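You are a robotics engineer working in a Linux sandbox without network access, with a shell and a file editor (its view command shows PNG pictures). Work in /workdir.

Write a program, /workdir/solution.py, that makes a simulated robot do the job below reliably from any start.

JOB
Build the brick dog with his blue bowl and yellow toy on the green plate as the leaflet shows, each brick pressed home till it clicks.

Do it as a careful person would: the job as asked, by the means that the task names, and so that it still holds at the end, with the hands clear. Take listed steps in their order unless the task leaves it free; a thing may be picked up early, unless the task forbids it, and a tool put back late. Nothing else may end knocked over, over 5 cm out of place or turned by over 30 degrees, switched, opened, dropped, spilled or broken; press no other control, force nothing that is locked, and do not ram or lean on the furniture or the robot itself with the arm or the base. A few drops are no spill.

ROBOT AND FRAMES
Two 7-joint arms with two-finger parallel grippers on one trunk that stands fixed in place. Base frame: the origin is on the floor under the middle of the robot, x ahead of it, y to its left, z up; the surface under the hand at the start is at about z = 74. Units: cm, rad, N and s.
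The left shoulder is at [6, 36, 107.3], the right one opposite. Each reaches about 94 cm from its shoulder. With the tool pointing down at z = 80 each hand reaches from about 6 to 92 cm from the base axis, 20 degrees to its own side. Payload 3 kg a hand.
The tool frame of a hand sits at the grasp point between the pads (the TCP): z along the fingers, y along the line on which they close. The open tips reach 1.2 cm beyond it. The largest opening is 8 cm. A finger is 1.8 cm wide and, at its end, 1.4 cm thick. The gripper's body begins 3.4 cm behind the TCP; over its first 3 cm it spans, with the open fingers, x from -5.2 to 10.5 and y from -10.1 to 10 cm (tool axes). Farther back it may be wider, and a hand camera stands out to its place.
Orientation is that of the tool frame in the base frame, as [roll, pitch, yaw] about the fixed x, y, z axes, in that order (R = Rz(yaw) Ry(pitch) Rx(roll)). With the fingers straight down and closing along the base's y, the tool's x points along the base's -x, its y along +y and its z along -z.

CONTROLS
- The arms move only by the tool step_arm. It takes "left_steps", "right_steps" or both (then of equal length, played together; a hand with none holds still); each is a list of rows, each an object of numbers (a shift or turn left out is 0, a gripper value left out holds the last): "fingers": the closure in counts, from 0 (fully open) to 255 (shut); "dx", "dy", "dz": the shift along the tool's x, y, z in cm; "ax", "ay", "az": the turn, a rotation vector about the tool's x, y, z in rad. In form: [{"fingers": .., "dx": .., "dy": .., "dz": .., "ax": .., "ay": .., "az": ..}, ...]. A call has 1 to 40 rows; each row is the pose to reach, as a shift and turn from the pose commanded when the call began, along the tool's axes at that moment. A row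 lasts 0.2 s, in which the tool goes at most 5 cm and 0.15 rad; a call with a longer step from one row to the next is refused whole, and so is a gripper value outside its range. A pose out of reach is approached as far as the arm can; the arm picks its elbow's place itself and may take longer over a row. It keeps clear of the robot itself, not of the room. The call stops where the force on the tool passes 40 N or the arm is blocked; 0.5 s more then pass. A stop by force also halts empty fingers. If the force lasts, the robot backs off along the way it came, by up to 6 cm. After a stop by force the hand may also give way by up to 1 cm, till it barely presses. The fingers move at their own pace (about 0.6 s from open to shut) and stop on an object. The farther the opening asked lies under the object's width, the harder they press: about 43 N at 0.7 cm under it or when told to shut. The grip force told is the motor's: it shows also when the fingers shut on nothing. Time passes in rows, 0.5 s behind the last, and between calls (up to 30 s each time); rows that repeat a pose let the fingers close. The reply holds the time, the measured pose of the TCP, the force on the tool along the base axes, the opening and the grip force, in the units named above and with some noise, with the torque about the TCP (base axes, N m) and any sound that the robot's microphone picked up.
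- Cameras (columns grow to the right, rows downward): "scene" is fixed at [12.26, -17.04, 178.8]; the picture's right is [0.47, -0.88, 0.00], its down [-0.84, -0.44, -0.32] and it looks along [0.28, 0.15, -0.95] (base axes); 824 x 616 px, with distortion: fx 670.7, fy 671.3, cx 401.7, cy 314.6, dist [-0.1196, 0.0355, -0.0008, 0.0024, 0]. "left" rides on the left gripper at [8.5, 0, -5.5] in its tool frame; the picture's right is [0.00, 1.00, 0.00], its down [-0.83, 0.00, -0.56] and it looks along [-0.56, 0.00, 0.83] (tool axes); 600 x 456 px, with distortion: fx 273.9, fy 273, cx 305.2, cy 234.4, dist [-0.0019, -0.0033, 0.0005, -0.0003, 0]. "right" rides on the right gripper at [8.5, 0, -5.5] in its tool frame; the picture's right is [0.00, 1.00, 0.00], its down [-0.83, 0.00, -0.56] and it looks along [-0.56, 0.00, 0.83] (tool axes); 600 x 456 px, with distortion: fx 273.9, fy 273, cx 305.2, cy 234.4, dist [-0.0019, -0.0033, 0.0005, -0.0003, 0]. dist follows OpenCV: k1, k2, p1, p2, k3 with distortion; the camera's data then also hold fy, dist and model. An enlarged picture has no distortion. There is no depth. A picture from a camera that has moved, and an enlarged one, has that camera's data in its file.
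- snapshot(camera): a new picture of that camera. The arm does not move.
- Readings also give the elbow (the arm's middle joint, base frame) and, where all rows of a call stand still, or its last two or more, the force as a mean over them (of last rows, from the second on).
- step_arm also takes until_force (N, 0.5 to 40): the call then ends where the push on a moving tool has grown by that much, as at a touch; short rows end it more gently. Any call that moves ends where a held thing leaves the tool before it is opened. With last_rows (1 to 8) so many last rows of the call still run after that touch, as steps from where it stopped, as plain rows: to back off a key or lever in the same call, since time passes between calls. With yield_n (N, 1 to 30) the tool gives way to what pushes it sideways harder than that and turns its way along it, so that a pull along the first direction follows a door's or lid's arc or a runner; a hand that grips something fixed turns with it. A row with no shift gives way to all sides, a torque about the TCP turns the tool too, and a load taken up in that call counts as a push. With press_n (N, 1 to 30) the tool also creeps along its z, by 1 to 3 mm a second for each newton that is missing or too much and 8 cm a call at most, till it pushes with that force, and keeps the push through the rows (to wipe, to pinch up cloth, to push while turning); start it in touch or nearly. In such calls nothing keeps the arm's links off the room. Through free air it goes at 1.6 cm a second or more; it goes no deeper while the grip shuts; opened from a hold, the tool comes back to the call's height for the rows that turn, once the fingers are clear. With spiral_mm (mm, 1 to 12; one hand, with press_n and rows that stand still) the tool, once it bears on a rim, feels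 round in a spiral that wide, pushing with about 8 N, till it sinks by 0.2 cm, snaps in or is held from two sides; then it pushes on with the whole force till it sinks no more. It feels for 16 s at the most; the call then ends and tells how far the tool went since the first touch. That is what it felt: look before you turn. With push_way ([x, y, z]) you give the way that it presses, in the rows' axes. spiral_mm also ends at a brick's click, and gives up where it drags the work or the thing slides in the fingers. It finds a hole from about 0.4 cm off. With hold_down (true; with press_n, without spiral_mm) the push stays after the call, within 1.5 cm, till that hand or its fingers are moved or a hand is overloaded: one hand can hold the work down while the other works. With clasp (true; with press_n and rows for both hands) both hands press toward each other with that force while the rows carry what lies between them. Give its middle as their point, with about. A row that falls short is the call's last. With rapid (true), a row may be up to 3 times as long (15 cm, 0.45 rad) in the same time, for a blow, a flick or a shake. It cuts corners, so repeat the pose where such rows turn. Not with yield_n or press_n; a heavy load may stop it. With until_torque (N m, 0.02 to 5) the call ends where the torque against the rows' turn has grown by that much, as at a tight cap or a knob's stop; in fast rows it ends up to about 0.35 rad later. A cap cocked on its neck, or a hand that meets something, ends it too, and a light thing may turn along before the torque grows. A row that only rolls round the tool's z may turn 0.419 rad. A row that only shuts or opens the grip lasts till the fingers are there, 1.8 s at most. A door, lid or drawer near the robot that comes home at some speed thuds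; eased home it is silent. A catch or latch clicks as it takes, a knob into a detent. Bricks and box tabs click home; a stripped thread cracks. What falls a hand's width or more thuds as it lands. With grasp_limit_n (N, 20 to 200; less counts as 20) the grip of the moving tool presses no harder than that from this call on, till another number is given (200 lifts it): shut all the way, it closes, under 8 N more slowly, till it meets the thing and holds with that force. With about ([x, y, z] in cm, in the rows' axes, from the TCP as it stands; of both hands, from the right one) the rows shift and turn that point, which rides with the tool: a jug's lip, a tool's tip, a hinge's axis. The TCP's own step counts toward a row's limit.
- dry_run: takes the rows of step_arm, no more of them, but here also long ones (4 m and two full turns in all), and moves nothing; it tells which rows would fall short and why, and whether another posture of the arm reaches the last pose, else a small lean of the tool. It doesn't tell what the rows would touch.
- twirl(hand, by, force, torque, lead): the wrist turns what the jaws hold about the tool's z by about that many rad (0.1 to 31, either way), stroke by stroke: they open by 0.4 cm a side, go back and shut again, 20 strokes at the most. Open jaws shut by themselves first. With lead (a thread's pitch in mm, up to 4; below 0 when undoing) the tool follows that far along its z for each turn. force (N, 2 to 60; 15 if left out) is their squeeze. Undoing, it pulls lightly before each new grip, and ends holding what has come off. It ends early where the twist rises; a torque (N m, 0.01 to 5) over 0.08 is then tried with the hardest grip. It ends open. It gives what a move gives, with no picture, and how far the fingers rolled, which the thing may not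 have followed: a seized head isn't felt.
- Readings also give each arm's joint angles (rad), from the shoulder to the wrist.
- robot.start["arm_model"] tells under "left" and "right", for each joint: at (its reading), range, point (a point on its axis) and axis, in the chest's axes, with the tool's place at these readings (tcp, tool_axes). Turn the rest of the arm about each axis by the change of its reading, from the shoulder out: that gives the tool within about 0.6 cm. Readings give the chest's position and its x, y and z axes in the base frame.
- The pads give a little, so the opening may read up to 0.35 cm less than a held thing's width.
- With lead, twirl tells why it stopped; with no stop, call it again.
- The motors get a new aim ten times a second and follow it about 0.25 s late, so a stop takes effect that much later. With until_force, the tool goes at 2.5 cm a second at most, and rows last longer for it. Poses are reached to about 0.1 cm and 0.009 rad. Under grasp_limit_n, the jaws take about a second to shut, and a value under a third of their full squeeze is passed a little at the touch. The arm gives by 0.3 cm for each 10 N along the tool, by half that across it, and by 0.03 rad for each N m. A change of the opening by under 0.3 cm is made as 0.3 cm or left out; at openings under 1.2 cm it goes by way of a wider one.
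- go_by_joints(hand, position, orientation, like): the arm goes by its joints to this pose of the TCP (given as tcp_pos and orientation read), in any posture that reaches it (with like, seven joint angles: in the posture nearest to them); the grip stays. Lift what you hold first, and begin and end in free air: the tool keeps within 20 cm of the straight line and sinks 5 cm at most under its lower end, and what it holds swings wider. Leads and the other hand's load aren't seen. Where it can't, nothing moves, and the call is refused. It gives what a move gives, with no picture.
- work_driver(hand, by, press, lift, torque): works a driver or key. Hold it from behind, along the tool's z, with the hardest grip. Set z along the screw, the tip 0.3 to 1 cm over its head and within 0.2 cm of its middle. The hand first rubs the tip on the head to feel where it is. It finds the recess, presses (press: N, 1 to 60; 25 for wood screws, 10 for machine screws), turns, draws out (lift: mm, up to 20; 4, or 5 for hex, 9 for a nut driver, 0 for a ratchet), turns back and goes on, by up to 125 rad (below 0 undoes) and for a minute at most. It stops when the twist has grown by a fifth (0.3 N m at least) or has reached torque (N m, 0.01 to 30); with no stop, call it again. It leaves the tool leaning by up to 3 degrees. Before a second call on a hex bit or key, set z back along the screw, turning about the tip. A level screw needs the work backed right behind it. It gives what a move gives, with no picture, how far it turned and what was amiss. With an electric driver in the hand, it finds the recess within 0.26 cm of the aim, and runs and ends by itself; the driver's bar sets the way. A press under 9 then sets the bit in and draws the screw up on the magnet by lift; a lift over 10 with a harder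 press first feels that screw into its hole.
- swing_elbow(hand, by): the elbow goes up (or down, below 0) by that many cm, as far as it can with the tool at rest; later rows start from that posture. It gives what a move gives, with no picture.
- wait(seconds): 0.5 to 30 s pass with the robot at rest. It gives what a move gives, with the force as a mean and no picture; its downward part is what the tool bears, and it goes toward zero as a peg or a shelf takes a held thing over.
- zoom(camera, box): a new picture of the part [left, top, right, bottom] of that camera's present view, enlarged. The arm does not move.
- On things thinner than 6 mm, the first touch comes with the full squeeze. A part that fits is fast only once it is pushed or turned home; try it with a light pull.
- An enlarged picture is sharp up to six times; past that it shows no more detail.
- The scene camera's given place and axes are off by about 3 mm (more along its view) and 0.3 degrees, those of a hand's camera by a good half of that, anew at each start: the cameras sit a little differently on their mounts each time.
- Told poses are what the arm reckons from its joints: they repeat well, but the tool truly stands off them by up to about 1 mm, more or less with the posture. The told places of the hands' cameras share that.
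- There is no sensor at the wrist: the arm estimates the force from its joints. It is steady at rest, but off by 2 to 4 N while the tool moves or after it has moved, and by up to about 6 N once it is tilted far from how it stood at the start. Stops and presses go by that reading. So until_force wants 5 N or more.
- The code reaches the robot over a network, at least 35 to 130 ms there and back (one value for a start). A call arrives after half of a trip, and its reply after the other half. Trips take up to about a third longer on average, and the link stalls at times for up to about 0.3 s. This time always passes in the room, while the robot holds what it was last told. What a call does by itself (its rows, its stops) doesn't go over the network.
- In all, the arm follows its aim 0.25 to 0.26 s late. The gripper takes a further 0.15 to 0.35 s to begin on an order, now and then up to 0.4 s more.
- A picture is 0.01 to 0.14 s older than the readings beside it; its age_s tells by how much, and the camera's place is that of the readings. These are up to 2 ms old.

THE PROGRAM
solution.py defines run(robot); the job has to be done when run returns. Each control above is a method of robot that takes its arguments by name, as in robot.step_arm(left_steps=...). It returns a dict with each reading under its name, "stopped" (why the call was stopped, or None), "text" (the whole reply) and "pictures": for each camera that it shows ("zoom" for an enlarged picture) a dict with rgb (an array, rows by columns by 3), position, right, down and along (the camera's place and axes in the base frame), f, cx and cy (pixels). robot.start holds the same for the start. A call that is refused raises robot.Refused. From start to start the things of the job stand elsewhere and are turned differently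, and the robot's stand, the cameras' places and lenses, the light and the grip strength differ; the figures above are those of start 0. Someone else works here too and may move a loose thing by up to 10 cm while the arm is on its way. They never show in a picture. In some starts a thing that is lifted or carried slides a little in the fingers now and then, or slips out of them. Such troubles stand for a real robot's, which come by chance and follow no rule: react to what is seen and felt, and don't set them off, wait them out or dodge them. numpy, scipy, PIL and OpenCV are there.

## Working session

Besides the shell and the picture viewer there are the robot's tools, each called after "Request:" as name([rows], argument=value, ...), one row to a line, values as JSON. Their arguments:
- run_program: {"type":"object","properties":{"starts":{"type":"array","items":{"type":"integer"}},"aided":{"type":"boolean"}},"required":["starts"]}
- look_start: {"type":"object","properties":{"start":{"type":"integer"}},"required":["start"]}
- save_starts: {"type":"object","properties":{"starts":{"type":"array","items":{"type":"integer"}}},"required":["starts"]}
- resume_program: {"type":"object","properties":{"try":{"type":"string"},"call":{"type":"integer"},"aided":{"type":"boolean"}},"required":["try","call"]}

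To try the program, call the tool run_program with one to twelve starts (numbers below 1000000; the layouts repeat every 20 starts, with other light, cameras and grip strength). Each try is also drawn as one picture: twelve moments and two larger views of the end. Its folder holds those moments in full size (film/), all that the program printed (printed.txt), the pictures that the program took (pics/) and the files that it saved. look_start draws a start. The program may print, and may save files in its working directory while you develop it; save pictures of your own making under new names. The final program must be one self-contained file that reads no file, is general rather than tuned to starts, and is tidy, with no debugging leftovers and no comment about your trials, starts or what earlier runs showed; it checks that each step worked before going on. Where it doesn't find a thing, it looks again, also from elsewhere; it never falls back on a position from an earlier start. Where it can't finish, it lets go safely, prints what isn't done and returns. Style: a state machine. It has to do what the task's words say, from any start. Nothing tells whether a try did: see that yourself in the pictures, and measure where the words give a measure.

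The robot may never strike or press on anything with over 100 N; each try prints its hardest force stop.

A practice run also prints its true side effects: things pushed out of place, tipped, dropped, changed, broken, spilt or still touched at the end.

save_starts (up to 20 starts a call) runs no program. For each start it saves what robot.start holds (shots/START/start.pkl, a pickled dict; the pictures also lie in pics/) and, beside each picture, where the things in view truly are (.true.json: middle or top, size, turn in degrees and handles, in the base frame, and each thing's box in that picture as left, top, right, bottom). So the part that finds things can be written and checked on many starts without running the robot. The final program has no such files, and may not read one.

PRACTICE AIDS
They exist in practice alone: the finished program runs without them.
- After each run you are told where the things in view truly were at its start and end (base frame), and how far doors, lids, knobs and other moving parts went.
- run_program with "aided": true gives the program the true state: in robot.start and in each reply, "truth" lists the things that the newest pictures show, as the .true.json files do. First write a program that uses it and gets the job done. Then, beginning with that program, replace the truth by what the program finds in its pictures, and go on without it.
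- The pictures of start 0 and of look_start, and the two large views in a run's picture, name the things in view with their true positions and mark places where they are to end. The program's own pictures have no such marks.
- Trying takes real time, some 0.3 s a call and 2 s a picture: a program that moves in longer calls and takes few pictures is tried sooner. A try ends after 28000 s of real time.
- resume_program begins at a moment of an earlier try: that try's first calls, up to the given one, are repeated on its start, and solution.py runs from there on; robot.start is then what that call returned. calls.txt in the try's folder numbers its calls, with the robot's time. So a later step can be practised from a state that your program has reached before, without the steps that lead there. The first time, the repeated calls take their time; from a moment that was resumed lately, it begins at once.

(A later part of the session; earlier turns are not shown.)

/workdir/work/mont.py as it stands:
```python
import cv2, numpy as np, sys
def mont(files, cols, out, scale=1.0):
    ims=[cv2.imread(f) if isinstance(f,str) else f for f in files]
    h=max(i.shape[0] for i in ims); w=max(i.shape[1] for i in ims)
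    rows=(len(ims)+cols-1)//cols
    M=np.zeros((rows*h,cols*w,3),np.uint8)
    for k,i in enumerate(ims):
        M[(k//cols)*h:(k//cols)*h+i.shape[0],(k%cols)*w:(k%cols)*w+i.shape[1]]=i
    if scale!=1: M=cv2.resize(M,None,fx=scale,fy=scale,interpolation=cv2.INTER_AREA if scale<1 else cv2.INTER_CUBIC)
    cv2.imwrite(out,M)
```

```bash
cd /workdir && cat src/d_find.py src/f_room.py src/h_plan.py
```

```text
# ---------------------------------------------------------------- colours

# Each colour against the table's, in logarithms: red over green, blue over green, brightness. A colour is given
# as it looks in full light, in the shade and with a sheen on it.
COLOURS = {
    "white": [(0.21, -0.13, 0.4), (0.21, -0.13, -0.3)],
    "black": [(0.21, -0.11, -2.3), (0.12, -0.06, -1.4)],
    "beige": [(0.3, -0.38, 0.3), (0.36, -0.52, -0.5)],
    "yellow": [(0.55, -1.4, -0.2), (0.68, -1.75, -1.0), (0.45, -0.9, 0.1)],
    "orange": [(0.95, -1.15, -0.35), (1.25, -1.35, -1.0), (0.7, -0.7, 0.05)],
    "brown": [(0.8, -0.65, -1.1), (0.68, -0.42, -1.9), (0.5, -0.33, -0.85)],
    "red": [(2.05, -0.23, -1.2), (1.4, -0.2, -1.7), (1.2, -0.18, -0.5)],
    "blue": [(-0.7, 0.78, -0.9), (-0.35, 0.8, -1.7), (-0.3, 0.4, -0.4)],
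    "green": [(-1.05, -0.95, -1.0), (-0.6, -0.65, -1.8), (-0.35, -0.4, -0.4)],
}
COLOUR_NAMES = list(COLOURS)
COLOUR_WEIGHTS = np.float32([1.0, 1.0, 0.22])


def colour_distances(tints):
    """For each tint, how far it lies from each of the colours."""
    return np.stack([np.min([np.square((tints - np.float32(look)) * COLOUR_WEIGHTS).sum(-1) for look in looks], 0)
                     for looks in COLOURS.values()], -1) ** 0.5


class Tints:
    """A view's pixels against the table's colour: which show bare table, and the colours of the others."""

    def __init__(self, view, table_tint=None):
        self.view = view
        tone = np.log(view.smooth + 8)
        self.steepness = cv2.morphologyEx(tone, cv2.MORPH_GRADIENT, np.ones((5, 5), np.uint8)).max(-1)
        tints = np.dstack([tone[..., 0] - tone[..., 1], tone[..., 2] - tone[..., 1], tone.mean(-1)])
        red, blue, light = np.moveaxis(tints, -1, 0)
        likely = (view.blocked == 0) & (light > 3.9) & (blue - red > 0.11) & (blue - red < 0.7) & (blue > -0.08)
        if table_tint is not None:
            likely &= np.hypot(red - table_tint[0], blue - table_tint[1]) < 0.1
        if likely.mean() > 0.02:
            table_tint = np.median(tints[likely], 0)
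        self.table_tint = (-0.2, 0.08, 4.9) if table_tint is None else table_tint
        tints -= np.float32(self.table_tint)
        apart = np.hypot(red, blue)
        light -= self._smoothed(light, (apart < 0.07) & (light > -1.2) & (view.blocked == 0))
        self.tints = tints
        shadow = (light < -0.15) & (light > -1.0) & (apart < 0.11 - 0.14 * light)
        self.shady = (light < -0.5) & (light > -1.7) & (apart < 0.3)
        self.bare = ((apart < 0.115) & (light > -1.0) | shadow) & (view.blocked == 0)
        self.filled = cv2.morphologyEx((~self.bare & (view.blocked == 0)).astype(np.uint8), cv2.MORPH_OPEN,
                                       np.ones((3, 3), np.uint8)) > 0
        self.labels = np.full(view.blocked.shape, -1, np.int8)
        self.labels[self.filled] = colour_distances(tints[self.filled]).argmin(-1)

    @staticmethod
    def _smoothed(values, known):
        small = [cv2.resize(np.float32(layer), None, fx=0.125, fy=0.125, interpolation=cv2.INTER_AREA)
                 for layer in (values * known, known)]
        total, weight = (cv2.GaussianBlur(layer, (0, 0), 3) + 0.02 * cv2.GaussianBlur(layer, (0, 0), 12)
                         for layer in small)
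        return cv2.resize(total / (weight + 1e-4), values.shape[::-1])

    def of(self, colour):
        return self.labels == COLOUR_NAMES.index(colour)

    def blobs(self, wanted):
        """The connected patches that are no bare table, within a mask, each with its pixels to a centimetre."""
        size = int(0.5 * self.view.scale_at(self.view.on_level(self.view.size / 2, TABLE + 1))) | 1
        joined = cv2.morphologyEx(np.uint8(self.filled & wanted), cv2.MORPH_CLOSE, np.ones((size, size), np.uint8))
        count, labels, stats, middles = cv2.connectedComponentsWithStats(joined * wanted, connectivity=4)
        for index in range(1, count):
            scale = self.view.scale_at(self.view.on_level(middles[index], TABLE + 1))
            if stats[index, cv2.CC_STAT_AREA] > 1.5 * scale ** 2:
                patch = filled_in(labels == index)
                thick = cv2.distanceTransform(np.pad(np.uint8(patch), 1), cv2.DIST_L2, 3).max() > 0.5 * scale + 0.5
                if thick and self.sharpness(patch) > 0.3 and self.of("green")[patch].mean() < 0.5:
                    yield patch, scale

    def sharpness(self, patch):
        """How abruptly the patch ends. Glare on the table fades out, a part does not."""
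        rim = patch & (cv2.erode(np.uint8(patch), np.ones((3, 3), np.uint8)) == 0)
        rim &= cv2.dilate(self.view.blocked, np.ones((7, 7), np.uint8)) == 0
        return np.percentile(self.steepness[rim], 80) if rim.any() else 0.0

    def colour_cost(self, colour, mask):
        """How far the mask is from showing that colour. Glare whitens any part, so it takes more to pass as white."""
        misses = colour_distances(self.tints[mask])
        index = COLOUR_NAMES.index(colour)
        return float(np.percentile(misses[:, index] - 0.7 * misses.min(1), 70 if colour == "white" else 35))


def filled_in(mask):
    contours, _ = cv2.findContours(mask.astype(np.uint8), cv2.RETR_EXTERNAL, cv2.CHAIN_APPROX_SIMPLE)
    return cv2.drawContours(np.zeros(mask.shape, np.uint8), contours, -1, 1, cv2.FILLED) > 0


def pixels_of(mask):
    return np.argwhere(mask)[:, ::-1].astype(float)


def hull_of(mask):
    return cv2.convexHull(cv2.findNonZero(np.uint8(mask)))[:, 0].astype(float)


# ---------------------------------------------------------------- loose parts

GRID = 0.1


class Thing:
    """Something that lies on the table: a part of a known kind, or, with no kind, a lump to keep clear of."""

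    def __init__(self, kind, pose, outline, score=0.0):
        self.kind, self.pose, self.outline, self.score = kind, pose, outline, score
        self.inspected = False

    @property
    def centre(self):
        return (self.outline.min(0) + self.outline.max(0)) / 2

    @property
    def upright(self):
        return self.kind is not None and self.pose[2, 2] > 0.97


def part_at(kind, pose, score=1.0):
    return Thing(kind, pose, apply(pose, part_shape(kind).outline), score)


def rests_of(kind):
    """The ways a part can lie on a level surface through the origin, each with its period in yaw."""
    period = np.pi / 2 if kind.along == kind.across else np.pi
    ways = [((0, 0, 0), period), ((np.pi, 0, 0), period), ((np.pi / 2, 0, 0), 2 * np.pi)]
    if kind.along != kind.across:
        ways.append(((0, np.pi / 2, 0), 2 * np.pi))
    for turn, period in ways:
        points = apply(pose_of(turn=turn), np.r_[part_shape(kind).outline, [[0, 0, 0]]])
        low, high = points.min(0), points.max(0)
        yield pose_of((-(low[0] + high[0]) / 2, -(low[1] + high[1]) / 2, -low[2]), turn), period


def doubled(ways):
    """Directions with their angles doubled, so that opposite ones agree, and their lengths squared."""
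    return np.stack([ways[..., 0] ** 2 - ways[..., 1] ** 2, 2 * ways[..., 0] * ways[..., 1]], -1)


def edge_field(view, mask, level):
    """The edges round the mask as if they lay on a level plane: a grid of their directions, and its first corner."""
    foot = view.on_level(hull_of(mask), level)[:, :2]
    origin = foot.min(0) - 1.5
    cells = np.moveaxis(np.indices(np.int32(np.minimum(np.ptp(foot, axis=0) + 3, 30) / GRID)), 0, -1)
    pixels = view.project(np.dstack([origin + cells * GRID, np.full(cells.shape[:2], level)]))
    blur = 0.5 * GRID * view.scale_at(np.r_[foot.mean(0), level])
    tone = np.log(view.sample(cv2.GaussianBlur(view.smooth, (0, 0), blur), pixels) + 25)
    field = doubled(np.stack(np.gradient(tone, axis=(0, 1)), -1)).mean(2)
    near = cv2.dilate(view.sample(np.uint8(mask), pixels), np.ones((7, 7), np.uint8)) * view.shows(pixels)
    return np.float32(field / (np.linalg.norm(field, axis=-1, keepdims=True) + 0.03 ** 2) * near[..., None]), origin


def sweep(view, mask, kind, rest, period):
    """Slides the part over the mask in every turn. Gives the pose in which its edges best meet those seen."""
    shape = part_shape(kind)
    level = TABLE + apply(rest, shape.outline)[:, 2].max() - 0.2
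    field, origin = edge_field(view, mask, level)
    middle = origin + np.array(field.shape[:2]) * GRID / 2
    best, best_pose = 0.1, None
    for yaw in np.arange(0, period, 0.4 / np.linalg.norm(size_of(kind))):
        pose = flat_pose(*middle, TABLE, yaw) @ rest
        seen = ~shape.hides(shape.points, apply(inverse(pose), view.eye))
        places, ahead = (view.on_level(view.project(apply(pose, points[seen])), level)[:, :2]
                         for points in (shape.points, shape.points + 0.01 * shape.tangents))
        ways = (ahead - places) / np.maximum(np.linalg.norm(ahead - places, axis=1, keepdims=True), 1e-9)
        cells = np.int32(np.round((places - places.min(0)) / GRID))
        if (cells.max(0) < field.shape[:2]).all():
            template = np.zeros((*(cells.max(0) + 1), 2), np.float32)
            np.add.at(template, tuple(cells.T), -doubled(ways) / len(cells))
            _, match, _, corner = cv2.minMaxLoc(cv2.matchTemplate(field, template, cv2.TM_CCORR))
            if match > best:
                best, best_pose = match, shifted(pose, (*(origin + np.array(corner[::-1]) * GRID - places.min(0)), 0))
    return best_pose


def appraise(tints, mask, kind, guess):
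    """The part fitted to the picture, with a score for its edges, its colour and how much of the mask it covers."""
    view, shape, upward = tints.view, part_shape(kind), np.abs(guess[2, :3])
    fit = fit_edges([view], shape, guess, np.r_[0.4 - 0.3 * upward, 0.004 + 0.15 * upward], reach=0.15)
    part = part_at(kind, fit.pose, 0.0)
    edges = Edges(view, shape, fit.pose)
    own = (view.silhouette(part.outline) > 0) & (view.blocked == 0)
    if len(edges.points) > 20 and view.shows(view.project(part.outline)).mean() > 0.6:
        agreement, studs = edges.agreement(fit.pose), edges.sort != Shape.BOX
        plain = min(agreement[~studs].mean(), agreement[studs].mean() + 0.2) if part.upright else agreement.mean() - 0.1
        spill = (mask & ~own & tints.of(kind.colour) & ~tints.shady).sum() + 0.3 * (mask & ~own).sum()
        covered = (own.sum() - 0.5 * (own & ~mask).sum()) / (own.sum() + spill)
        part.score = 0.7 * plain + 0.3 * covered - tints.colour_cost(kind.colour, own)
    return part


def recognise(tints, mask):
    """The part that best explains the mask or a piece of it, or None."""
    view = tints.view
    scale = view.scale_at(view.on_level(hull_of(mask).mean(0), TABLE + 1))
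    areas = (colour_distances(tints.tints[mask]) < 0.3).sum(0) / scale ** 2
    kinds = [kind for kind in KINDS if areas[COLOUR_NAMES.index(kind.colour)] > 0.25 * kind.along * kind.across]
    parts = []
    for rests in (slice(0, 1), slice(1, None)):
        guesses = [(kind, sweep(view, mask, kind, *rest)) for kind in kinds for rest in list(rests_of(kind))[rests]]
        parts += [appraise(tints, mask, kind, guess) for kind, guess in guesses if guess is not None]
        if any(part.score > 0.62 for part in parts):
            break
    return max((part for part in parts if part.score > 0.5), key=lambda part: part.score, default=None)


def lump_of(view, mask):
    """Room enough for whatever the mask shows, if it is no higher than a brick."""
    foot = view.on_level(hull_of(mask), TABLE + 0.6)[:, :2]
    outline = np.concatenate([np.c_[foot, np.full(len(foot), z)] for z in (TABLE, TABLE + BRICK + STUD_HEIGHT)])
    return Thing(None, flat_pose(*foot.mean(0), TABLE, 0), outline)


# ---------------------------------------------------------------- the table and the leaflet

class Plan:
    """What the views show of the table's top, on a grid in the base frame."""

    CELL, ORIGIN, SIZE = 0.25, np.array([10.0, -105.0]), (440, 800)

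    def __init__(self, all_tints):
        cells = np.dstack(np.meshgrid(*(np.arange(n) for n in self.SIZE), indexing="ij"))
        self.places = np.dstack([self.ORIGIN + cells * self.CELL, np.full(self.SIZE, TABLE)])
        self.bare, self.white = np.zeros(self.SIZE, bool), np.zeros(self.SIZE, bool)
        for tints in all_tints:
            pixels = tints.view.project(self.places)
            seen = tints.view.shows(pixels)
            self.bare |= seen & (tints.view.sample(np.float32(tints.bare), pixels) > 0.5)
            self.white |= seen & (tints.view.sample(np.float32(tints.of("white")), pixels) > 0.5)
        self.bare = largest_patch(cv2.morphologyEx(np.uint8(self.bare), cv2.MORPH_OPEN, np.ones((5, 5), np.uint8)))

    def table(self):
        """The outline of the table."""
        return cv2.convexHull(np.float32(self.places[self.bare][:, :2]))[:, 0]

    def leaflet(self):
        """The pose of the middle of the leaflet's lower edge, with x pointing behind it, or None."""
        inside = np.zeros(self.SIZE, np.uint8)
        cv2.fillConvexPoly(inside, np.int32((self.table() - self.ORIGIN) / self.CELL)[:, ::-1], 1)
        inside = cv2.erode(inside, np.ones((21, 21), np.uint8)) > 0
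        paper = largest_patch(self.white & ~self.bare & inside)
        rim = self.places[paper & (cv2.dilate(np.uint8(self.bare), np.ones((3, 3), np.uint8)) > 0)][:, :2]
        if len(rim) < 60:
            return None
        best = (0,)
        for yaw in np.radians(np.arange(-55, 55, 0.5)):
            depth = rim @ [np.cos(yaw), np.sin(yaw)]
            counts = np.convolve(np.bincount(np.int32((depth - depth.min()) / 0.25)), np.ones(3), "same")
            best = max(best, (counts.max(), yaw, depth.min() + (counts.argmax() + 0.5) * 0.25))
        _, yaw, depth = best
        back, side = np.array([np.cos(yaw), np.sin(yaw)]), np.array([-np.sin(yaw), np.cos(yaw)])
        along = rim[np.abs(rim @ back - depth) < 0.8] @ side
        if np.ptp(along) < 25:
            return None
        return flat_pose(*(back * (depth - 0.6) + side * (along.min() + along.max()) / 2), TABLE, yaw)


def largest_patch(mask):
    count, labels, stats, _ = cv2.connectedComponentsWithStats(np.uint8(mask))
    return labels == 1 + stats[1:, cv2.CC_STAT_AREA].argmax() if count > 1 else np.zeros(mask.shape, bool)


LEAFLET_SLOPE = 26.6 / 13.2
LEAFLET = np.array([[x, y, z] for x, z in ((0, 0), (13.2, 26.6), (19.5, 26.6), (19.5, 0)) for y in (-21.2, 21.2)])


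# ---------------------------------------------------------------- what stands where

class Room:
    """The table, the leaflet, the model and the loose things, as last seen."""

    def __init__(self):
        self.table = self.leaflet = self.model = None
        self.built = 0
        self.things = []

    def block_surroundings(self, view):
        """Masks out all that is off the table or behind the leaflet."""
        view.blocked |= 1 - view.silhouette_ahead(np.c_[self.table, np.full(len(self.table), TABLE)])
        if self.leaflet is not None:
            view.blocked |= view.silhouette_ahead(apply(self.leaflet, LEAFLET), 2)

    def inset(self, place):
        """How far the place lies inside the table's edge."""
        return cv2.pointPolygonTest(self.table, (float(place[0]), float(place[1])), True)

    def model_mask(self, tints):
        grow = 2 * int(0.2 * tints.view.scale_at(self.model[:3, 3])) + 3
        model = paint_model(tints.view, self.model, self.built) >= 0
        return cv2.dilate(np.uint8(model), np.ones((grow, grow), np.uint8)) > 0

    def unexplained(self, tints):
        """Forgets the things that the view shows to be gone; gives the patches that no known thing accounts for."""
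        view = tints.view
        model = self.model_mask(tints)
        explained = model.copy()
        for thing in list(self.things):
            pixels = view.project(thing.outline)
            in_view = view.shows(pixels).mean()
            if in_view == 0 or view.depths(thing.outline).min() < 2:
                continue
            shown = (view.silhouette(thing.outline) > 0) & (view.blocked == 0) & ~model
            scale = view.scale_at(thing.centre)
            filled = tints.filled[shown].mean() if shown.sum() > 1.5 * scale ** 2 else 1.0
            if in_view == 1 and (filled < 0.7 or thing.kind is None) or in_view > 0.5 and filled < 0.25:
                self.things.remove(thing)
            else:
                explained |= view.silhouette(thing.outline, int(0.45 * scale) + 1) > 0
        return list(tints.blobs(~explained))

    def read(self, tints, wanted):
        """Takes note of the things in the patches that reach into the mask, and gives them."""
        view, model, found = tints.view, self.model_mask(tints), []
        patches = [(patch, scale, view.shows_whole(patch)) for patch, scale in tints.blobs(~model)]
        view.blocked |= model
        while patches:
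            patch, scale, whole = patches.pop()
            if not (patch & wanted).any():
                continue
            part = recognise(tints, patch) if whole else None
            found.append(part or lump_of(view, patch))
            if part:
                rest = patch & (view.silhouette(part.outline, int(0.15 * scale) + 1) == 0)
                patches += [(piece, scale, whole) for piece, _ in tints.blobs(rest) if tints.shady[piece].mean() < 0.5]
        return [thing for thing in found if self.add(thing)]

    def add(self, thing):
        """A part takes the place of what was thought to lie there; a lump does not push out a part."""
        near = [other for other in self.things if np.linalg.norm((other.centre - thing.centre)[:2]) < 1.6]
        if thing.kind is None and any(other.kind for other in near):
            return False
        thing.inspected = any(other.inspected for other in near)
        self.things = [other for other in self.things if other not in near] + [thing]
        return True


class Relief:
    """The height of everything on the table round some places."""

    CELL, BORDER = 0.2, 22.0

    def __init__(self, room, places, built, ignored=None):
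        places = np.atleast_2d(places)[:, :2]
        self.origin = places.min(0) - self.BORDER
        self.size = np.int32((np.ptp(places, axis=0) + 2 * self.BORDER) / self.CELL)
        self.heights = np.zeros(self.size, np.float32)
        self.grown = {}
        solids = [thing.outline for thing in room.things if thing is not ignored]
        if built is not None:
            solids += [apply(room.model, corners_of(low, high + [0, 0, STUD_HEIGHT]))
                       for low, high in model_shape(built).boxes]
        for solid in sorted(solids, key=lambda points: points[:, 2].max()):
            hull = cv2.convexHull(np.float32((solid[:, 1::-1] - self.origin[::-1]) / self.CELL))
            cv2.fillConvexPoly(self.heights, np.int32(np.round(hull * 8)), solid[:, 2].max() - TABLE, shift=3)
        if room.leaflet is not None:
            x, y = (self.origin[axis] - room.leaflet[axis, 3] + np.arange(self.size[axis]) * self.CELL for axis in (0, 1))
            back, side = (np.add.outer(x * room.leaflet[0, axis], y * room.leaflet[1, axis]) for axis in (0, 1))
            depth, half, top = LEAFLET.max(0)
            paper = np.clip(back * LEAFLET_SLOPE, 0, top) * (back < depth + 1) * (np.abs(side) < half + 1)
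            self.heights = np.maximum(self.heights, np.float32(paper))

    def gaps(self, points, margin):
        """How far each point lies over whatever is within the margin of it."""
        if margin not in self.grown:
            size = 2 * round(margin / self.CELL) + 1
            wide = cv2.dilate(self.heights, cv2.getStructuringElement(cv2.MORPH_ELLIPSE, (size, size)))
            self.grown[margin] = TABLE + wide + 0.5 * margin * (wide > 0)
        cells = np.clip(np.int32(np.round((points[..., :2] - self.origin) / self.CELL)), 0, self.size - 1)
        return points[..., 2] - self.grown[margin][cells[..., 0], cells[..., 1]]

    def crowding(self, points):
        """A cost for how near the points come to anything; infinite where they would touch."""
        for margin, cost in ((1.2, 0.0), (0.8, 0.5), (0.4, 2.0), (0.2, 6.0)):
            if self.gaps(points, margin).min() > 0:
                return cost
        return np.inf


# ---------------------------------------------------------------- choosing grasps and places

# A way to take a thing: the tool's pose, the opening beforehand, and how the part will then sit in the hand.
Grasp = namedtuple("Grasp", "cost arm tool opening load")
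DETOUR = 10.0
HOVER = 7.0
RELEASE = 0.9


def grip_height(kind, lean=0.0):
    """How high over the part's underside the TCP holds it."""
    return (0.65 if kind.height == BRICK else 0.14) + FINGERTIP * np.cos(lean) + 0.9 * abs(np.sin(lean))


def grasps(room, arms, thing, built, plain=False):
    """The ways to take an upright part, the best first. Unless plain: also askew, leaning, by an end or crosswise."""
    kind, pose = thing.kind, levelled(thing.pose)
    relief = Relief(room, pose[:3, 3], built, thing)
    end = (kind.along - 2) * PITCH / 2
    skews = (0,) if plain or kind.along > 3 else (0, -0.3, 0.3, -0.55, 0.55)
    leans = (0,) if plain else (0, 0.3, -0.25, 0.55)
    slides = (0,) if plain or kind.along < 4 else (0, -end / 2, end / 2, -end, end)
    found = []
    for quarter, skew, lean, slide in product(range(4), skews, leans, slides):
        crosswise = quarter % 2 and kind.along != kind.across
        if crosswise and (plain or slide or kind.along > 4):
            continue
        point, heading = apply(pose, (slide, 0, grip_height(kind, lean))), yaw_of(pose) + quarter * np.pi / 2
        tool = hand_pose(point, heading + skew, lean)
        strains = [arm.strain(tool) for arm in arms]
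        if min(strains) == np.inf:
            continue
        width = np.ptp(thing.outline @ tool[:3, 1])
        crowding, opening = min((relief.crowding(apply(tool, hand_points(width + spare))) + cost, width + spare)
                                for spare, cost in ((1.6, 0), (0.8, 0.7)))
        part = pose if kind.along != kind.across else pose @ flat_pose(0, 0, 0, quarter * np.pi / 2)
        load = Load(kind, inverse(tool) @ part)
        cost = crowding + (0 if load.ready else DETOUR) + 14 * abs(skew) + 8 * abs(lean) + 0.3 * abs(slide)
        found += [Grasp(cost + strain, arm, tool, opening, load)
                  for arm, strain in zip(arms, strains) if cost + strain < np.inf and opening <= 8]
    return sorted(found, key=lambda grasp: grasp.cost)


def squared_up(pose):
    """A part's pose in the tool's frame once the pads have turned it to lie flat against them."""
    axis = max(pose[:3, :3].T, key=lambda axis: abs(axis[1]))
    turn = np.cross(axis * np.sign(axis[1]), [0, 1, 0])
    sine = max(np.linalg.norm(turn), 1e-9)
    return pose_of(turn=turn * np.arcsin(sine) / sine) @ pose


def seat_pose(model, step, quarter):
    return model @ flat_pose(*seat_of(step), quarter * np.pi / 2)


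def seatings(room, arm, load):
    """The ways to set the load on the next step's seat, the best first: each a cost and the part's quarter turns."""
    step = STEPS[room.built]
    relief = Relief(room, room.model[:3, 3], None)
    beside_dog = seat_of(step)[1] != 0
    found = []
    for quarter in range(4) if beside_dog else (0, 2):
        tool = seat_pose(room.model, step, quarter) @ inverse(load.pose)
        camera = apply(inverse(room.model), apply(tool, (6, 0, 0)))
        off_plate = np.maximum(np.abs(camera[:2]) - size_of(BASE.kind)[:2] / 2, 0).sum()
        cost = relief.crowding(apply(tool, hand_points(2 * PITCH + RELEASE))) + arm.strain(tool) + 0.3 * off_plate
        if cost < np.inf:
            found.append((cost + 0.1 * abs(arm.wrist_turn(tool) - arm.wrist_turn(arm.aim)), quarter))
    return sorted(found)


def sidestep(count):
    """The way, in the model's axes, that leads from that step's seat away from a neighbour that touches it."""
    step = STEPS[count]
    for other in STEPS[:count]:
        if other.row == step.row and other.level + other.kind.height > step.level + 0.1:
            if other.column + other.kind.along == step.column:
                return np.array([1.0, 0, 0])
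            if other.column == step.column + step.kind.along:
                return np.array([-1.0, 0, 0])
    return np.zeros(3)


def free_spot(room, arm, taker, load):
    """A tool pose in which the arm can set its load down so that the taker gets at it at any time, or None."""
    (x0, y0), (x1, y1) = room.table.min(0), room.table.max(0)
    places = [np.array([x, y]) for x in np.arange(x0, x1, 3.0) for y in np.arange(y0, y1, 3.0)]
    outline = part_shape(load.kind).outline
    radius = np.linalg.norm(outline[:, :2], axis=1).max()
    places = [place for place in places if room.inset(place) > radius + 4
              and 33 < np.linalg.norm(place - taker.shoulder) < 68 and 31 < np.linalg.norm(place - arm.shoulder) < 70]
    if not places:
        return None
    places.sort(key=lambda place: np.linalg.norm(place - arm.aim[:2, 3]) + 0.5 * np.linalg.norm(place - room.model[:2, 3]))
    relief = Relief(room, np.array(places), len(STEPS))
    plain = hand_pose((0, 0, grip_height(load.kind)), 0)
    for tolerated in (0.0, 1.0, 4.0):
        for place in places:
            for yaw in np.arange(8) * np.pi / 4:
                part = flat_pose(*place, TABLE, yaw)
                tool = part @ inverse(load.pose)
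                if relief.gaps(apply(part, outline) + [0, 0, 0.01], 2.4).min() < 0 or arm.strain(tool) > tolerated:
                    continue
                again = min(relief.crowding(apply(turned @ plain, hand_points(4.8))) + taker.strain(turned @ plain)
                            for turned in (part, part @ flat_pose(0, 0, 0, np.pi)))
                if again + relief.crowding(apply(tool, hand_points(arm.opening + 1.6))) <= tolerated:
                    return tool
    return None
```

```bash
cd /workdir && cat work/lg.sh && cat work/dv.py && cat build.sh && ls runs/016_start11 | head -20 && grep -n "^ *[0-9.]* [A-Z_]* 14" runs/016_start11/log.txt | head -30; sed -n 445,470p runs/016_start11/calls.txt
```

```text
#!/bin/bash
# lg.sh run_start from,to [exclude]
sed -n "$2p" /workdir/runs/$1/log.txt | grep -v "${3:-mount\|found\|pic}" | sed 's/; the commanded pose.*got//; s/stopped in row/stop/; s/(the readings.*//; s/ rows ->//; s/err mm//; s/mrad//' | tr -s ' ' | cut -c1-${4:-135}
import glob,pickle,sys
_src=''.join(open(f).read() for f in sorted(glob.glob('/workdir/src/[a-y]_*.py')))
open('/workdir/work/_all.py','w').write(_src)
exec(compile(_src,'/workdir/work/_all.py','exec'),globals())
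from mont import mont
np.set_printoptions(precision=3,suppress=True,linewidth=160)
def toolpose(r,h):
    T=np.eye(4);T[:3,:3]=Rotation.from_euler('xyz',r[h+'_orientation']).as_matrix();T[:3,3]=r[h+'_tcp_pos'];return T
def load(f,fingers=True):
    p,r=pickle.load(open(f,'rb')); v=View(p,camera_pose(p))
    h=min(('left','right'),key=lambda h:np.linalg.norm(np.array(r[h+'_tcp_pos'])-v.eye))
    v.tool=toolpose(r,h); v.hand=h; v.opening=r[h+'_opening']
    if fingers:
        for b in finger_boxes(v.opening): v.block(apply(v.tool,b))
    return v
def draw(v,items,k=1,gamma=0.7,blocked=True):
    im=(255*(v.rgb[...,::-1]/255.)**gamma).astype(np.uint8)
    im=cv2.resize(im,None,fx=k,fy=k,interpolation=cv2.INTER_CUBIC)
    if blocked:
        cs,_=cv2.findContours(cv2.resize(v.blocked,None,fx=k,fy=k,interpolation=cv2.INTER_NEAREST),cv2.RETR_LIST,cv2.CHAIN_APPROX_NONE); cv2.drawContours(im,cs,-1,(255,0,255),1)
    for shape,pose in items:
        e=Edges(v,shape,pose,most=4000)
        if not len(e.points): continue
        px,_=e.project(pose); ag=e.agreement(pose)
        for p,a in zip(px,ag): cv2.circle(im,tuple(np.round(((p+.5)*k-.5)*8).astype(int)),8,(0,int(255*min(1,a*1.5)),int(255*min(1,2-2*a))),-1,cv2.LINE_AA,3)
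    return im
def kindof(t): return t and Kind(*t)
def loadv(pat,blockload=False):
    f=sorted(glob.glob('/workdir/runs/'+pat+'*.pkl'))[0]
    d=pickle.load(open(f,'rb')); rgb=cv2.imread(f[:-4]+'.png')[...,::-1]; T=d['told']
    v=View(dict(rgb=rgb,f=d['f'],cx=d['middle'][0],cy=d['middle'][1],right=T[:3,0],down=T[:3,1],along=T[:3,2],position=T[:3,3]),T@d['correction'])
    v.tool=d['tool'];v.d=d;v.name=f.split('/')[-2][4:]+' '+f.split('/')[-1][:-4]
    for b in finger_boxes(d['opening']): v.block(apply(v.tool,b))
    v.load=d['load'] and Load(Kind(*d['load'][0]),d['load'][1])
    R=v.room=Room();R.table,R.leaflet,R.model,R.built=d['table'],d['leaflet'],d['model'],d['built']
    R.things=[Thing(kindof(k),p,o) for k,p,o in d['things']]
    if blockload and v.load: v.block(apply(v.tool@v.load.pose,part_shape(v.load.kind).outline),int(0.15*v.scale_at(v.tool[:3,3]))+1)
    return v
def show(pats,cols=3,scale=1,over=True,gamma=.6,out='m0.png'):
    ims=[]
    for p in pats:
        v=loadv(p);items=[]
        if over and v.load: items.append((part_shape(v.load.kind),v.tool@v.load.pose))
        im=draw(v,items,gamma=gamma,blocked=False);cv2.putText(im,v.name,(4,16),0,.55,(0,255,255),1,cv2.LINE_AA);ims.append(im)
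    mont(ims,cols,'/workdir/work/'+out,scale)
#!/bin/bash
# build.sh [final]
cd /workdir
if [ "$1" = final ]; then cat src/[a-y]_*.py > solution.py; else cat src/[a-z]_*.py > solution.py; fi
python -m py_compile solution.py && wc -l solution.py
calls.txt
film
film.png
log.txt
pics
printed.txt
solution.py
v001_0_SURVEY.pkl
v001_0_SURVEY.png
v002_0_SURVEY.pkl
v002_0_SURVEY.png
v003_0_SURVEY.pkl
v003_0_SURVEY.png
v004_0_SURVEY.pkl
v004_0_SURVEY.png
v005_0_SURVEY.pkl
v005_0_SURVEY.png
v006_0_SURVEY_z.pkl
v006_0_SURVEY_z.png
v007_0_SURVEY.pkl
826: 520.2 PRINT 14 of 17: the white 1x2 plate is home.
829: 520.2 CHOOSE 14 black 1x2 plate
831: 520.2 APPROACH 14 black 1x2 plate
837: 532.5 GRASP 14 black 1x2 plate
845: 540.0 CARRY 14 black 1x2 plate
853: 543.3 ALIGN 14 black 1x2 plate
864: 547.3 PRESS 14 black 1x2 plate
870: 553.8 RESEAT 14 black 1x2 plate
877: 555.5 PRESS 14 black 1x2 plate
883: 561.2 RESEAT 14 black 1x2 plate
890: 563.0 PRESS 14 black 1x2 plate
896: 568.6 RESEAT 14 black 1x2 plate
903: 570.4 PRESS 14 black 1x2 plate
909: 576.1 RESEAT 14 black 1x2 plate
916: 578.3 SET_DOWN 14 black 1x2 plate
927: 586.8 CHOOSE 14 black 1x2 plate
929: 586.8 APPROACH 14 black 1x2 plate
934: 587.9 GRASP 14 black 1x2 plate
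942: 594.9 CARRY 14 black 1x2 plate
950: 597.3 ALIGN 14 black 1x2 plate
961: 601.2 PRESS 14 black 1x2 plate
967: 607.7 RESEAT 14 black 1x2 plate
974: 609.6 PRESS 14 black 1x2 plate
980: 615.3 RESEAT 14 black 1x2 plate
987: 617.1 PRESS 14 black 1x2 plate
993: 622.7 RESEAT 14 black 1x2 plate
1000: 624.5 PRESS 14 black 1x2 plate
1006: 630.2 RESEAT 14 black 1x2 plate
1013: 632.4 SET_DOWN 14 black 1x2 plate
1024: 641.0 CHOOSE 14 black 1x2 plate
445 538.6 s step_arm
446 540.0 s step_arm
447 540.2 s zoom
448 543.3 s step_arm
449 543.5 s snapshot
450 544.1 s zoom
451 545.6 s step_arm
452 547.3 s step_arm
453 547.4 s zoom
454 547.7 s snapshot
455 549.1 s step_arm
456 550.6 s step_arm
457 551.6 s step_arm
458 552.7 s step_arm
459 553.8 s step_arm
460 553.9 s zoom
461 554.1 s snapshot
462 555.5 s step_arm
463 556.6 s step_arm
464 558.0 s step_arm
465 559.1 s step_arm
466 560.1 s step_arm
467 561.2 s step_arm
468 561.3 s zoom
469 561.6 s snapshot
470 563.0 s step_arm
```

```bash
cd /workdir && work/lg.sh 016_start11 535,600 pic 190
```

```text
 334.6 r 1 [ 45.1 -30.94 79.01] h6 [ 0.1 0.1 -0.3] [-2 -1 1] F [-0.2, 0.4, -0.8] o 4.12 
 336.1 r 4 [ 45.1 -30.93 86.02] h6 [ 0.3 -0.1 0. ] [-2 -1 1] F [0.6, -0.2, -2.0] o 4.12 
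 336.1 VERIFY 8 brown 2x2 brick
 336.1 model [41.88 -31.25 74.01 y5.5] mm[-1.2 -0. -0.5] [-1 2 -1] sup 0.72
 336.1 PRINT 9 of 17: the brown 2x2 brick is home.
 336.1 model [41.88 -31.25 74.01 y5.5] mm[-1.2 -0. -0.5] [-1 2 -1] sup 0.78
 336.1 model [38.70 -31.56 74.02 y-174.5] mm[-0.8 -0.8 0.2] [1 1 3] sup 0.76
 336.1 model [44.34 -31.01 73.96 y5.6] mm[ 0.4 1.1 -0.4] [0 1 5] sup 0.36
 336.1 found ('[41.88 -31.25 74.01 y5.5]', 'agree 0.97 area 188')
 336.1 CHOOSE 9 black 2x2 plate
 336.1 plan right black 2x2 plate cost 0.1 ready True cpu 0.0
 336.1 APPROACH 9 black 2x2 plate
 340.4 r 14 [31.57 6.15 82.34] h99 [0.2 1.3 0.5] [ 2 0 -3] F [-0.4, -1.8, 0.3] o 4.8 
 340.4 + black 2x2 plate [31.57 6.19 73.96 y8.9] 0.94 
 340.4 GRASP 9 black 2x2 plate
 342.8 r 3 [31.57 6.19 78.34] h99 [-0. -0.4 0.1] [-1 0 -1] F [-0.7, -0.3, 0.8] o 4.8 
 344.9 r 7 [31.57 6.19 75.34] h99 [ 0.2 -0.6 -0.1] [-1 2 -1] F [-0.1, -1.3, 0.3] o 4.8 until
 346.9 r 1 [31.6 6.19 75.34] h99 [ 0.1 -0.2 -0.2] [ 0 0 -1] F [-0.2, -1.3, 0.3] o 3.08 
 348.1 r 4 [31.57 6.19 79.34] h99 [ 0.5 -0.2 -0.5] [-1 0 1] F [0.8, -0.2, -2.9] o 0.0 stop 4 (right hand): the held thing left the tool; the commanded pose is now the measured one FALSE 
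 348.1 PRINT The part has left the fingers.
 348.1 SEARCH 9 black 2x2 plate
 350.4 r 7 [31.6 6.15 92. ] h99 [-0.2 0.8 0.2] [ 0 2 -2] F [-0.1, 0.0, -1.3] o 0.0 
 350.4 + black 2x2 plate [31.53 6.17 73.99 y8.9] 0.84 
 350.4 CHOOSE 9 black 2x2 plate
 350.4 plan right black 2x2 plate cost 0.0 ready True cpu 0.0
 350.4 APPROACH 9 black 2x2 plate
 353.9 r 6 [31.53 6.17 82.34] h99 [-0.1 -0.6 0.3] [-1 2 -1] F [0.4, 1.1, -0.3] o 4.8 
 353.9 + black 2x2 plate [31.56 6.19 73.94 y8.9] 0.91 
 353.9 GRASP 9 black 2x2 plate
 356.5 r 3 [31.56 6.19 78.34] h99 [-0.2 -0.2 -0.1] [-1 2 -2] F [0.4, 0.7, 1.2] o 4.8 
 358.5 r 7 [31.56 6.19 75.34] h99 [ 0.2 -0.1 -0.8] [-1 0 -2] F [-1.8, 0.0, 1.1] o 4.8 until
 360.3 r 1 [31.57 6.18 75.37] h99 [ 0.4 -0.2 -0.2] [ 0 2 -2] F [-1.8, 0.0, 1.1] o 3.08 
 361.8 r 4 [31.56 6.19 79.34] h99 [ 0.3 -0.1 -0.1] [-1 2 -2] F [-0.4, 0.1, -1.4] o 3.08 
 361.8 load mm[ 0.2 -0. -0.2] [0 0 0] sup 0.82 in hand [-0.02 -0. 1.36]
 361.8 mount [ 8.58 -0.16 -5.74] [-473. -469. 1519.]
 361.8 CARRY 9 black 2x2 plate
 366.4 r 14 [ 38.67 -31.56 86.49] h6 [-0.6 0.4 1. ] [-5 -2 3] F [-0.6, 0.8, 0.0] o 3.08 
 366.4 model [41.89 -31.23 73.99 y5.5] mm[ 0.1 0.2 -0.2] [0 0 0] sup 0.74
 366.4 found ('[41.89 -31.23 73.99 y5.5]', 'agree 0.96 area 167')
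 366.4 mount [ 8.58 -0.17 -5.75] [-473. -469. 1519.]
 366.4 ALIGN 9 black 2x2 plate
 366.4 load mm[-0.2 0. 0.2] [ 0 -1 0] sup 0.83 in hand [-0.01 -0. 1.34]
 366.4 mount [ 8.58 -0.17 -5.75] [-473. -469. 1519.]
 368.4 r 4 [ 38.7 -31.54 83.55] h6 [ 0.1 -0.1 -0.5] [-5 -3 2] F [1.5, -0.3, -1.1] o 3.08 
 370.8 r 5 [ 38.7 -31.54 81.55] h6 [ 0. -0.1 -0.3] [-5 -3 2] F [-0.2, -0.9, 0.5] o 3.08 until
 370.8 load mm[ 0.1 -0. -0.2] [ 0 -1 0] sup 0.81 in hand [-0.02 -0. 1.35]
 370.8 mount [ 8.58 -0.17 -5.75] [-473. -469. 1519.]
 370.8 model [41.87 -31.23 74.08 y5.6] mm[-0.2 0.1 0.9] [ 2 -3 2] sup 0.79
 370.8 PRESS 9 black 2x2 plate
 372.7 r 3 [ 38.66 -31.55 81.25] h6 [ 0.8 -0.2 0.5] [-3 -1 3] F [0.6, -0.7, 2.2] o 3.08 
 374.3 r 5 [ 38.58 -31.56 80.6 ] h6 [-0.1 -0. -2.7] [ 1 -4 -5] F [-2.0, -1.3, 11.2] o 3.08 
 375.4 r 2 [ 38.55 -31.56 80.44] h6 [-0.4 0. -4.2] [-1 -6 -5] F [-0.4, 0.4, 13.9] o 3.08 
 377.6 r 8 [ 38.52 -31.57 80.33] h6 [ 0.4 -0.7 -1.8] [-3 -1 -5] F [0.3, -0.8, 6.5] o 3.08 
```

```bash
cd /workdir && work/lg.sh 016_start11 845,916 'mount\|found\|pic' 170; cd work; python sh.py 2 1 016_start11:172,173,174,175 2>&1 | tail -2; cat sh.py
```

```text
 540.0 CARRY 14 black 1x2 plate
 543.3 r 10 [ 47.39 -30.71 88.98] h5 [-0.6 -0.5 0.2] [ 2 3 -4] F [-1.0, 0.3, 0.2] o 3.12 
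 543.3 model [41.88 -31.23 73.98 y5.7] mm[ 0.7 -0.1 -0.2] [0 0 3] sup 0.76
 543.3 model [38.70 -31.55 73.97 y-174.3] mm[-0.7 -0.6 -0.3] [0 0 7] sup 0.60
 543.3 model [38.69 -31.55 73.98 y5.7] mm[ 0.6 0.6 -0.2] [0 0 8] sup 0.51
 543.3 ALIGN 14 black 1x2 plate
 543.3 load mm[-0.3 0. 0.2] [0 0 0] sup 0.83 in hand [0.04 0.01 1.27]
 545.6 r 4 [ 47.49 -30.68 86.04] h6 [-0.2 0.2 -0.7] [ 1 -2 -3] F [0.7, -0.6, -0.3] o 3.12 
 547.3 r 5 [ 47.49 -30.68 84.04] h6 [-0.3 0.5 0.1] [ 1 -2 -3] F [0.1, 0.0, 1.3] o 3.12 until
 547.3 load mm[ 0.7 0. -0.5] [0 0 0] sup 0.84 in hand [-0.03 0. 1.32]
 547.3 model [41.88 -31.22 74.02 y5.7] mm[0. 0.1 0.3] [ 2 -2 1] sup 0.82
 547.3 PRESS 14 black 1x2 plate
 549.1 r 3 [ 47.41 -30.69 83.73] h6 [-0.2 -0.6 -0.6] [ 3 0 -1] F [0.3, 0.4, 1.5] o 3.12 
 550.6 r 4 [ 47.36 -30.7 83.19] h6 [-0.5 0.2 -1.9] [ 3 0 -1] F [0.5, 0.7, 3.9] o 3.12 
 551.6 r 2 [ 47.33 -30.7 83.06] h6 [-1. 0.2 -3. ] [ 3 -3 -1] F [1.7, 0.8, 10.3] o 3.12 
 552.7 r 2 [ 47.33 -30.7 83.04] h6 [-1. 0.2 -3.2] [ 3 -3 -1] F [1.7, 0.6, 10.1] o 3.12 
 553.8 r 2 [ 47.41 -30.69 83.33] h6 [-0.2 0.2 -0.4] [3 0 0] F [0.6, 0.4, 1.6] o 3.12 
 553.8 RESEAT 14 black 1x2 plate
 553.8 load mm[-0.2 -0. 0.1] [0 0 0] sup 0.82 in hand [-0.01 -0. 1.31]
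 553.8 model [41.86 -31.25 74.07 y5.8] mm[-0.2 -0.2 0.5] [-1 2 1] sup 0.80
 555.5 r 3 [ 47.41 -30.69 83.83] h6 [-0.3 -0. -0.2] [3 0 0] F [0.4, 0.1, -1.1] o 3.12 
 555.5 PRESS 14 black 1x2 plate
 556.6 r 2 [ 47.51 -30.69 83.69] h6 [ 0.4 0.1 -0.1] [ 2 -2 0] F [0.6, 0.1, -0.9] o 3.12 
 558.0 r 4 [ 47.46 -30.7 83.15] h6 [-0.7 0.1 -2.1] [ 2 -3 0] F [-0.5, -0.2, 7.8] o 3.12 
 559.1 r 2 [ 47.44 -30.7 83.04] h6 [-1. 0.1 -3.1] [ 2 -5 -1] F [1.4, -0.1, 10.7] o 3.12 pop 
 560.1 r 2 [ 47.44 -30.7 83.03] h6 [-1.1 0.1 -3.2] [ 2 -5 -1] F [1.3, -0.2, 10.8] o 3.12 
 561.2 r 2 [ 47.51 -30.69 83.32] h6 [-0.4 -0.1 -0.4] [ 1 -2 0] F [0.2, -0.2, 1.5] o 3.12 
 561.2 RESEAT 14 black 1x2 plate
 561.2 load mm[ 0.8 0. -0.6] [0 0 0] sup 0.84 in hand [-0.01 0. 1.31]
 561.2 model [41.88 -31.24 74.06 y5.8] mm[ 0.2 0. -0.1] [ 0 -2 1] sup 0.74
 563.0 r 3 [ 47.51 -30.69 83.82] h6 [-0.5 -0.2 0.1] [ 1 -2 0] F [0.3, -0.3, -0.8] o 3.12 
 563.0 PRESS 14 black 1x2 plate
 564.0 r 2 [ 47.43 -30.7 83.68] h6 [ 0.1 0.2 -0.2] [ 2 -1 1] F [0.4, -0.3, -0.6] o 3.12 
 565.5 r 4 [ 47.38 -30.7 83.14] h6 [-0.6 -0. -2. ] [ 2 -1 1] F [-1.5, 0.2, 6.5] o 3.12 
 566.5 r 2 [ 47.36 -30.71 83.02] h6 [-1. -0.1 -3.1] [-1 -2 0] F [0.0, 0.0, 11.4] o 3.12 
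 567.6 r 2 [ 47.35 -30.71 83.01] h6 [-1.1 -0.1 -3.2] [-1 -2 0] F [0.0, 0.0, 11.3] o 3.12 
 568.6 r 2 [ 47.43 -30.7 83.3 ] h6 [ 0. -0.1 -0.5] [-3 2 0] F [-0.2, -0.7, 1.1] o 3.12 
 568.6 RESEAT 14 black 1x2 plate
 568.6 load mm[ 1.1 0.1 -0.8] [0 0 0] sup 0.82 in hand [-0.03 0. 1.32]
 568.6 model [41.86 -31.26 74.04 y5.8] mm[-0.2 -0.1 -0.2] [-1 0 0] sup 0.74
 570.4 r 3 [ 47.43 -30.7 83.8 ] h6 [ 0.2 -0.2 -0.1] [-3 2 0] F [0.0, -1.7, -0.1] o 3.12 
 570.4 PRESS 14 black 1x2 plate
 571.5 r 2 [ 47.57 -30.69 83.67] h6 [-0.1 -0.3 -0.5] [-4 3 -1] F [-1.0, -1.6, 0.3] o 3.12 
 573.0 r 4 [ 47.53 -30.7 83.13] h6 [-0.7 -0.2 -1.8] [ 0 -1 -2] F [1.0, -1.4, 7.1] o 3.12 
 574.0 r 2 [ 47.49 -30.7 82.99] h6 [-1.1 -0.2 -3.1] [ 0 -3 -1] F [0.3, -1.4, 10.5] o 3.12 pop 
 575.1 r 2 [ 47.49 -30.7 82.98] h6 [-1.1 -0.2 -3.2] [ 0 -3 -1] F [0.2, -1.4, 10.5] o 3.12 
 576.1 r 2 [ 47.57 -30.69 83.27] h6 [-0.2 -0.3 -0.3] [ 0 0 -1] F [-0.6, -0.3, 4.1] o 3.12 
 576.1 RESEAT 14 black 1x2 plate
 576.1 load mm[ 0.8 -0. -0.7] [0 0 0] sup 0.83 in hand [-0.02 -0. 1.32]
 576.1 model [41.87 -31.29 74.03 y5.8] mm[-0. -0.3 -0. ] [-1 0 0] sup 0.73
 578.3 r 5 [ 47.57 -30.69 87.27] h6 [-0.1 -0.1 0.2] [-2 2 -1] F [0.4, -0.4, 0.7] o 3.12 
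 578.3 SET_DOWN 14 black 1x2 plate
# usage: sh.py cols scale run:n,n,n ...
from dv import *
pats=[f'{a.split(":")[0]}/v{int(n):03d}_' for a in sys.argv[3:] for n in a.split(':')[1].split(',')]
show(pats,int(sys.argv[1]),float(sys.argv[2]))
```

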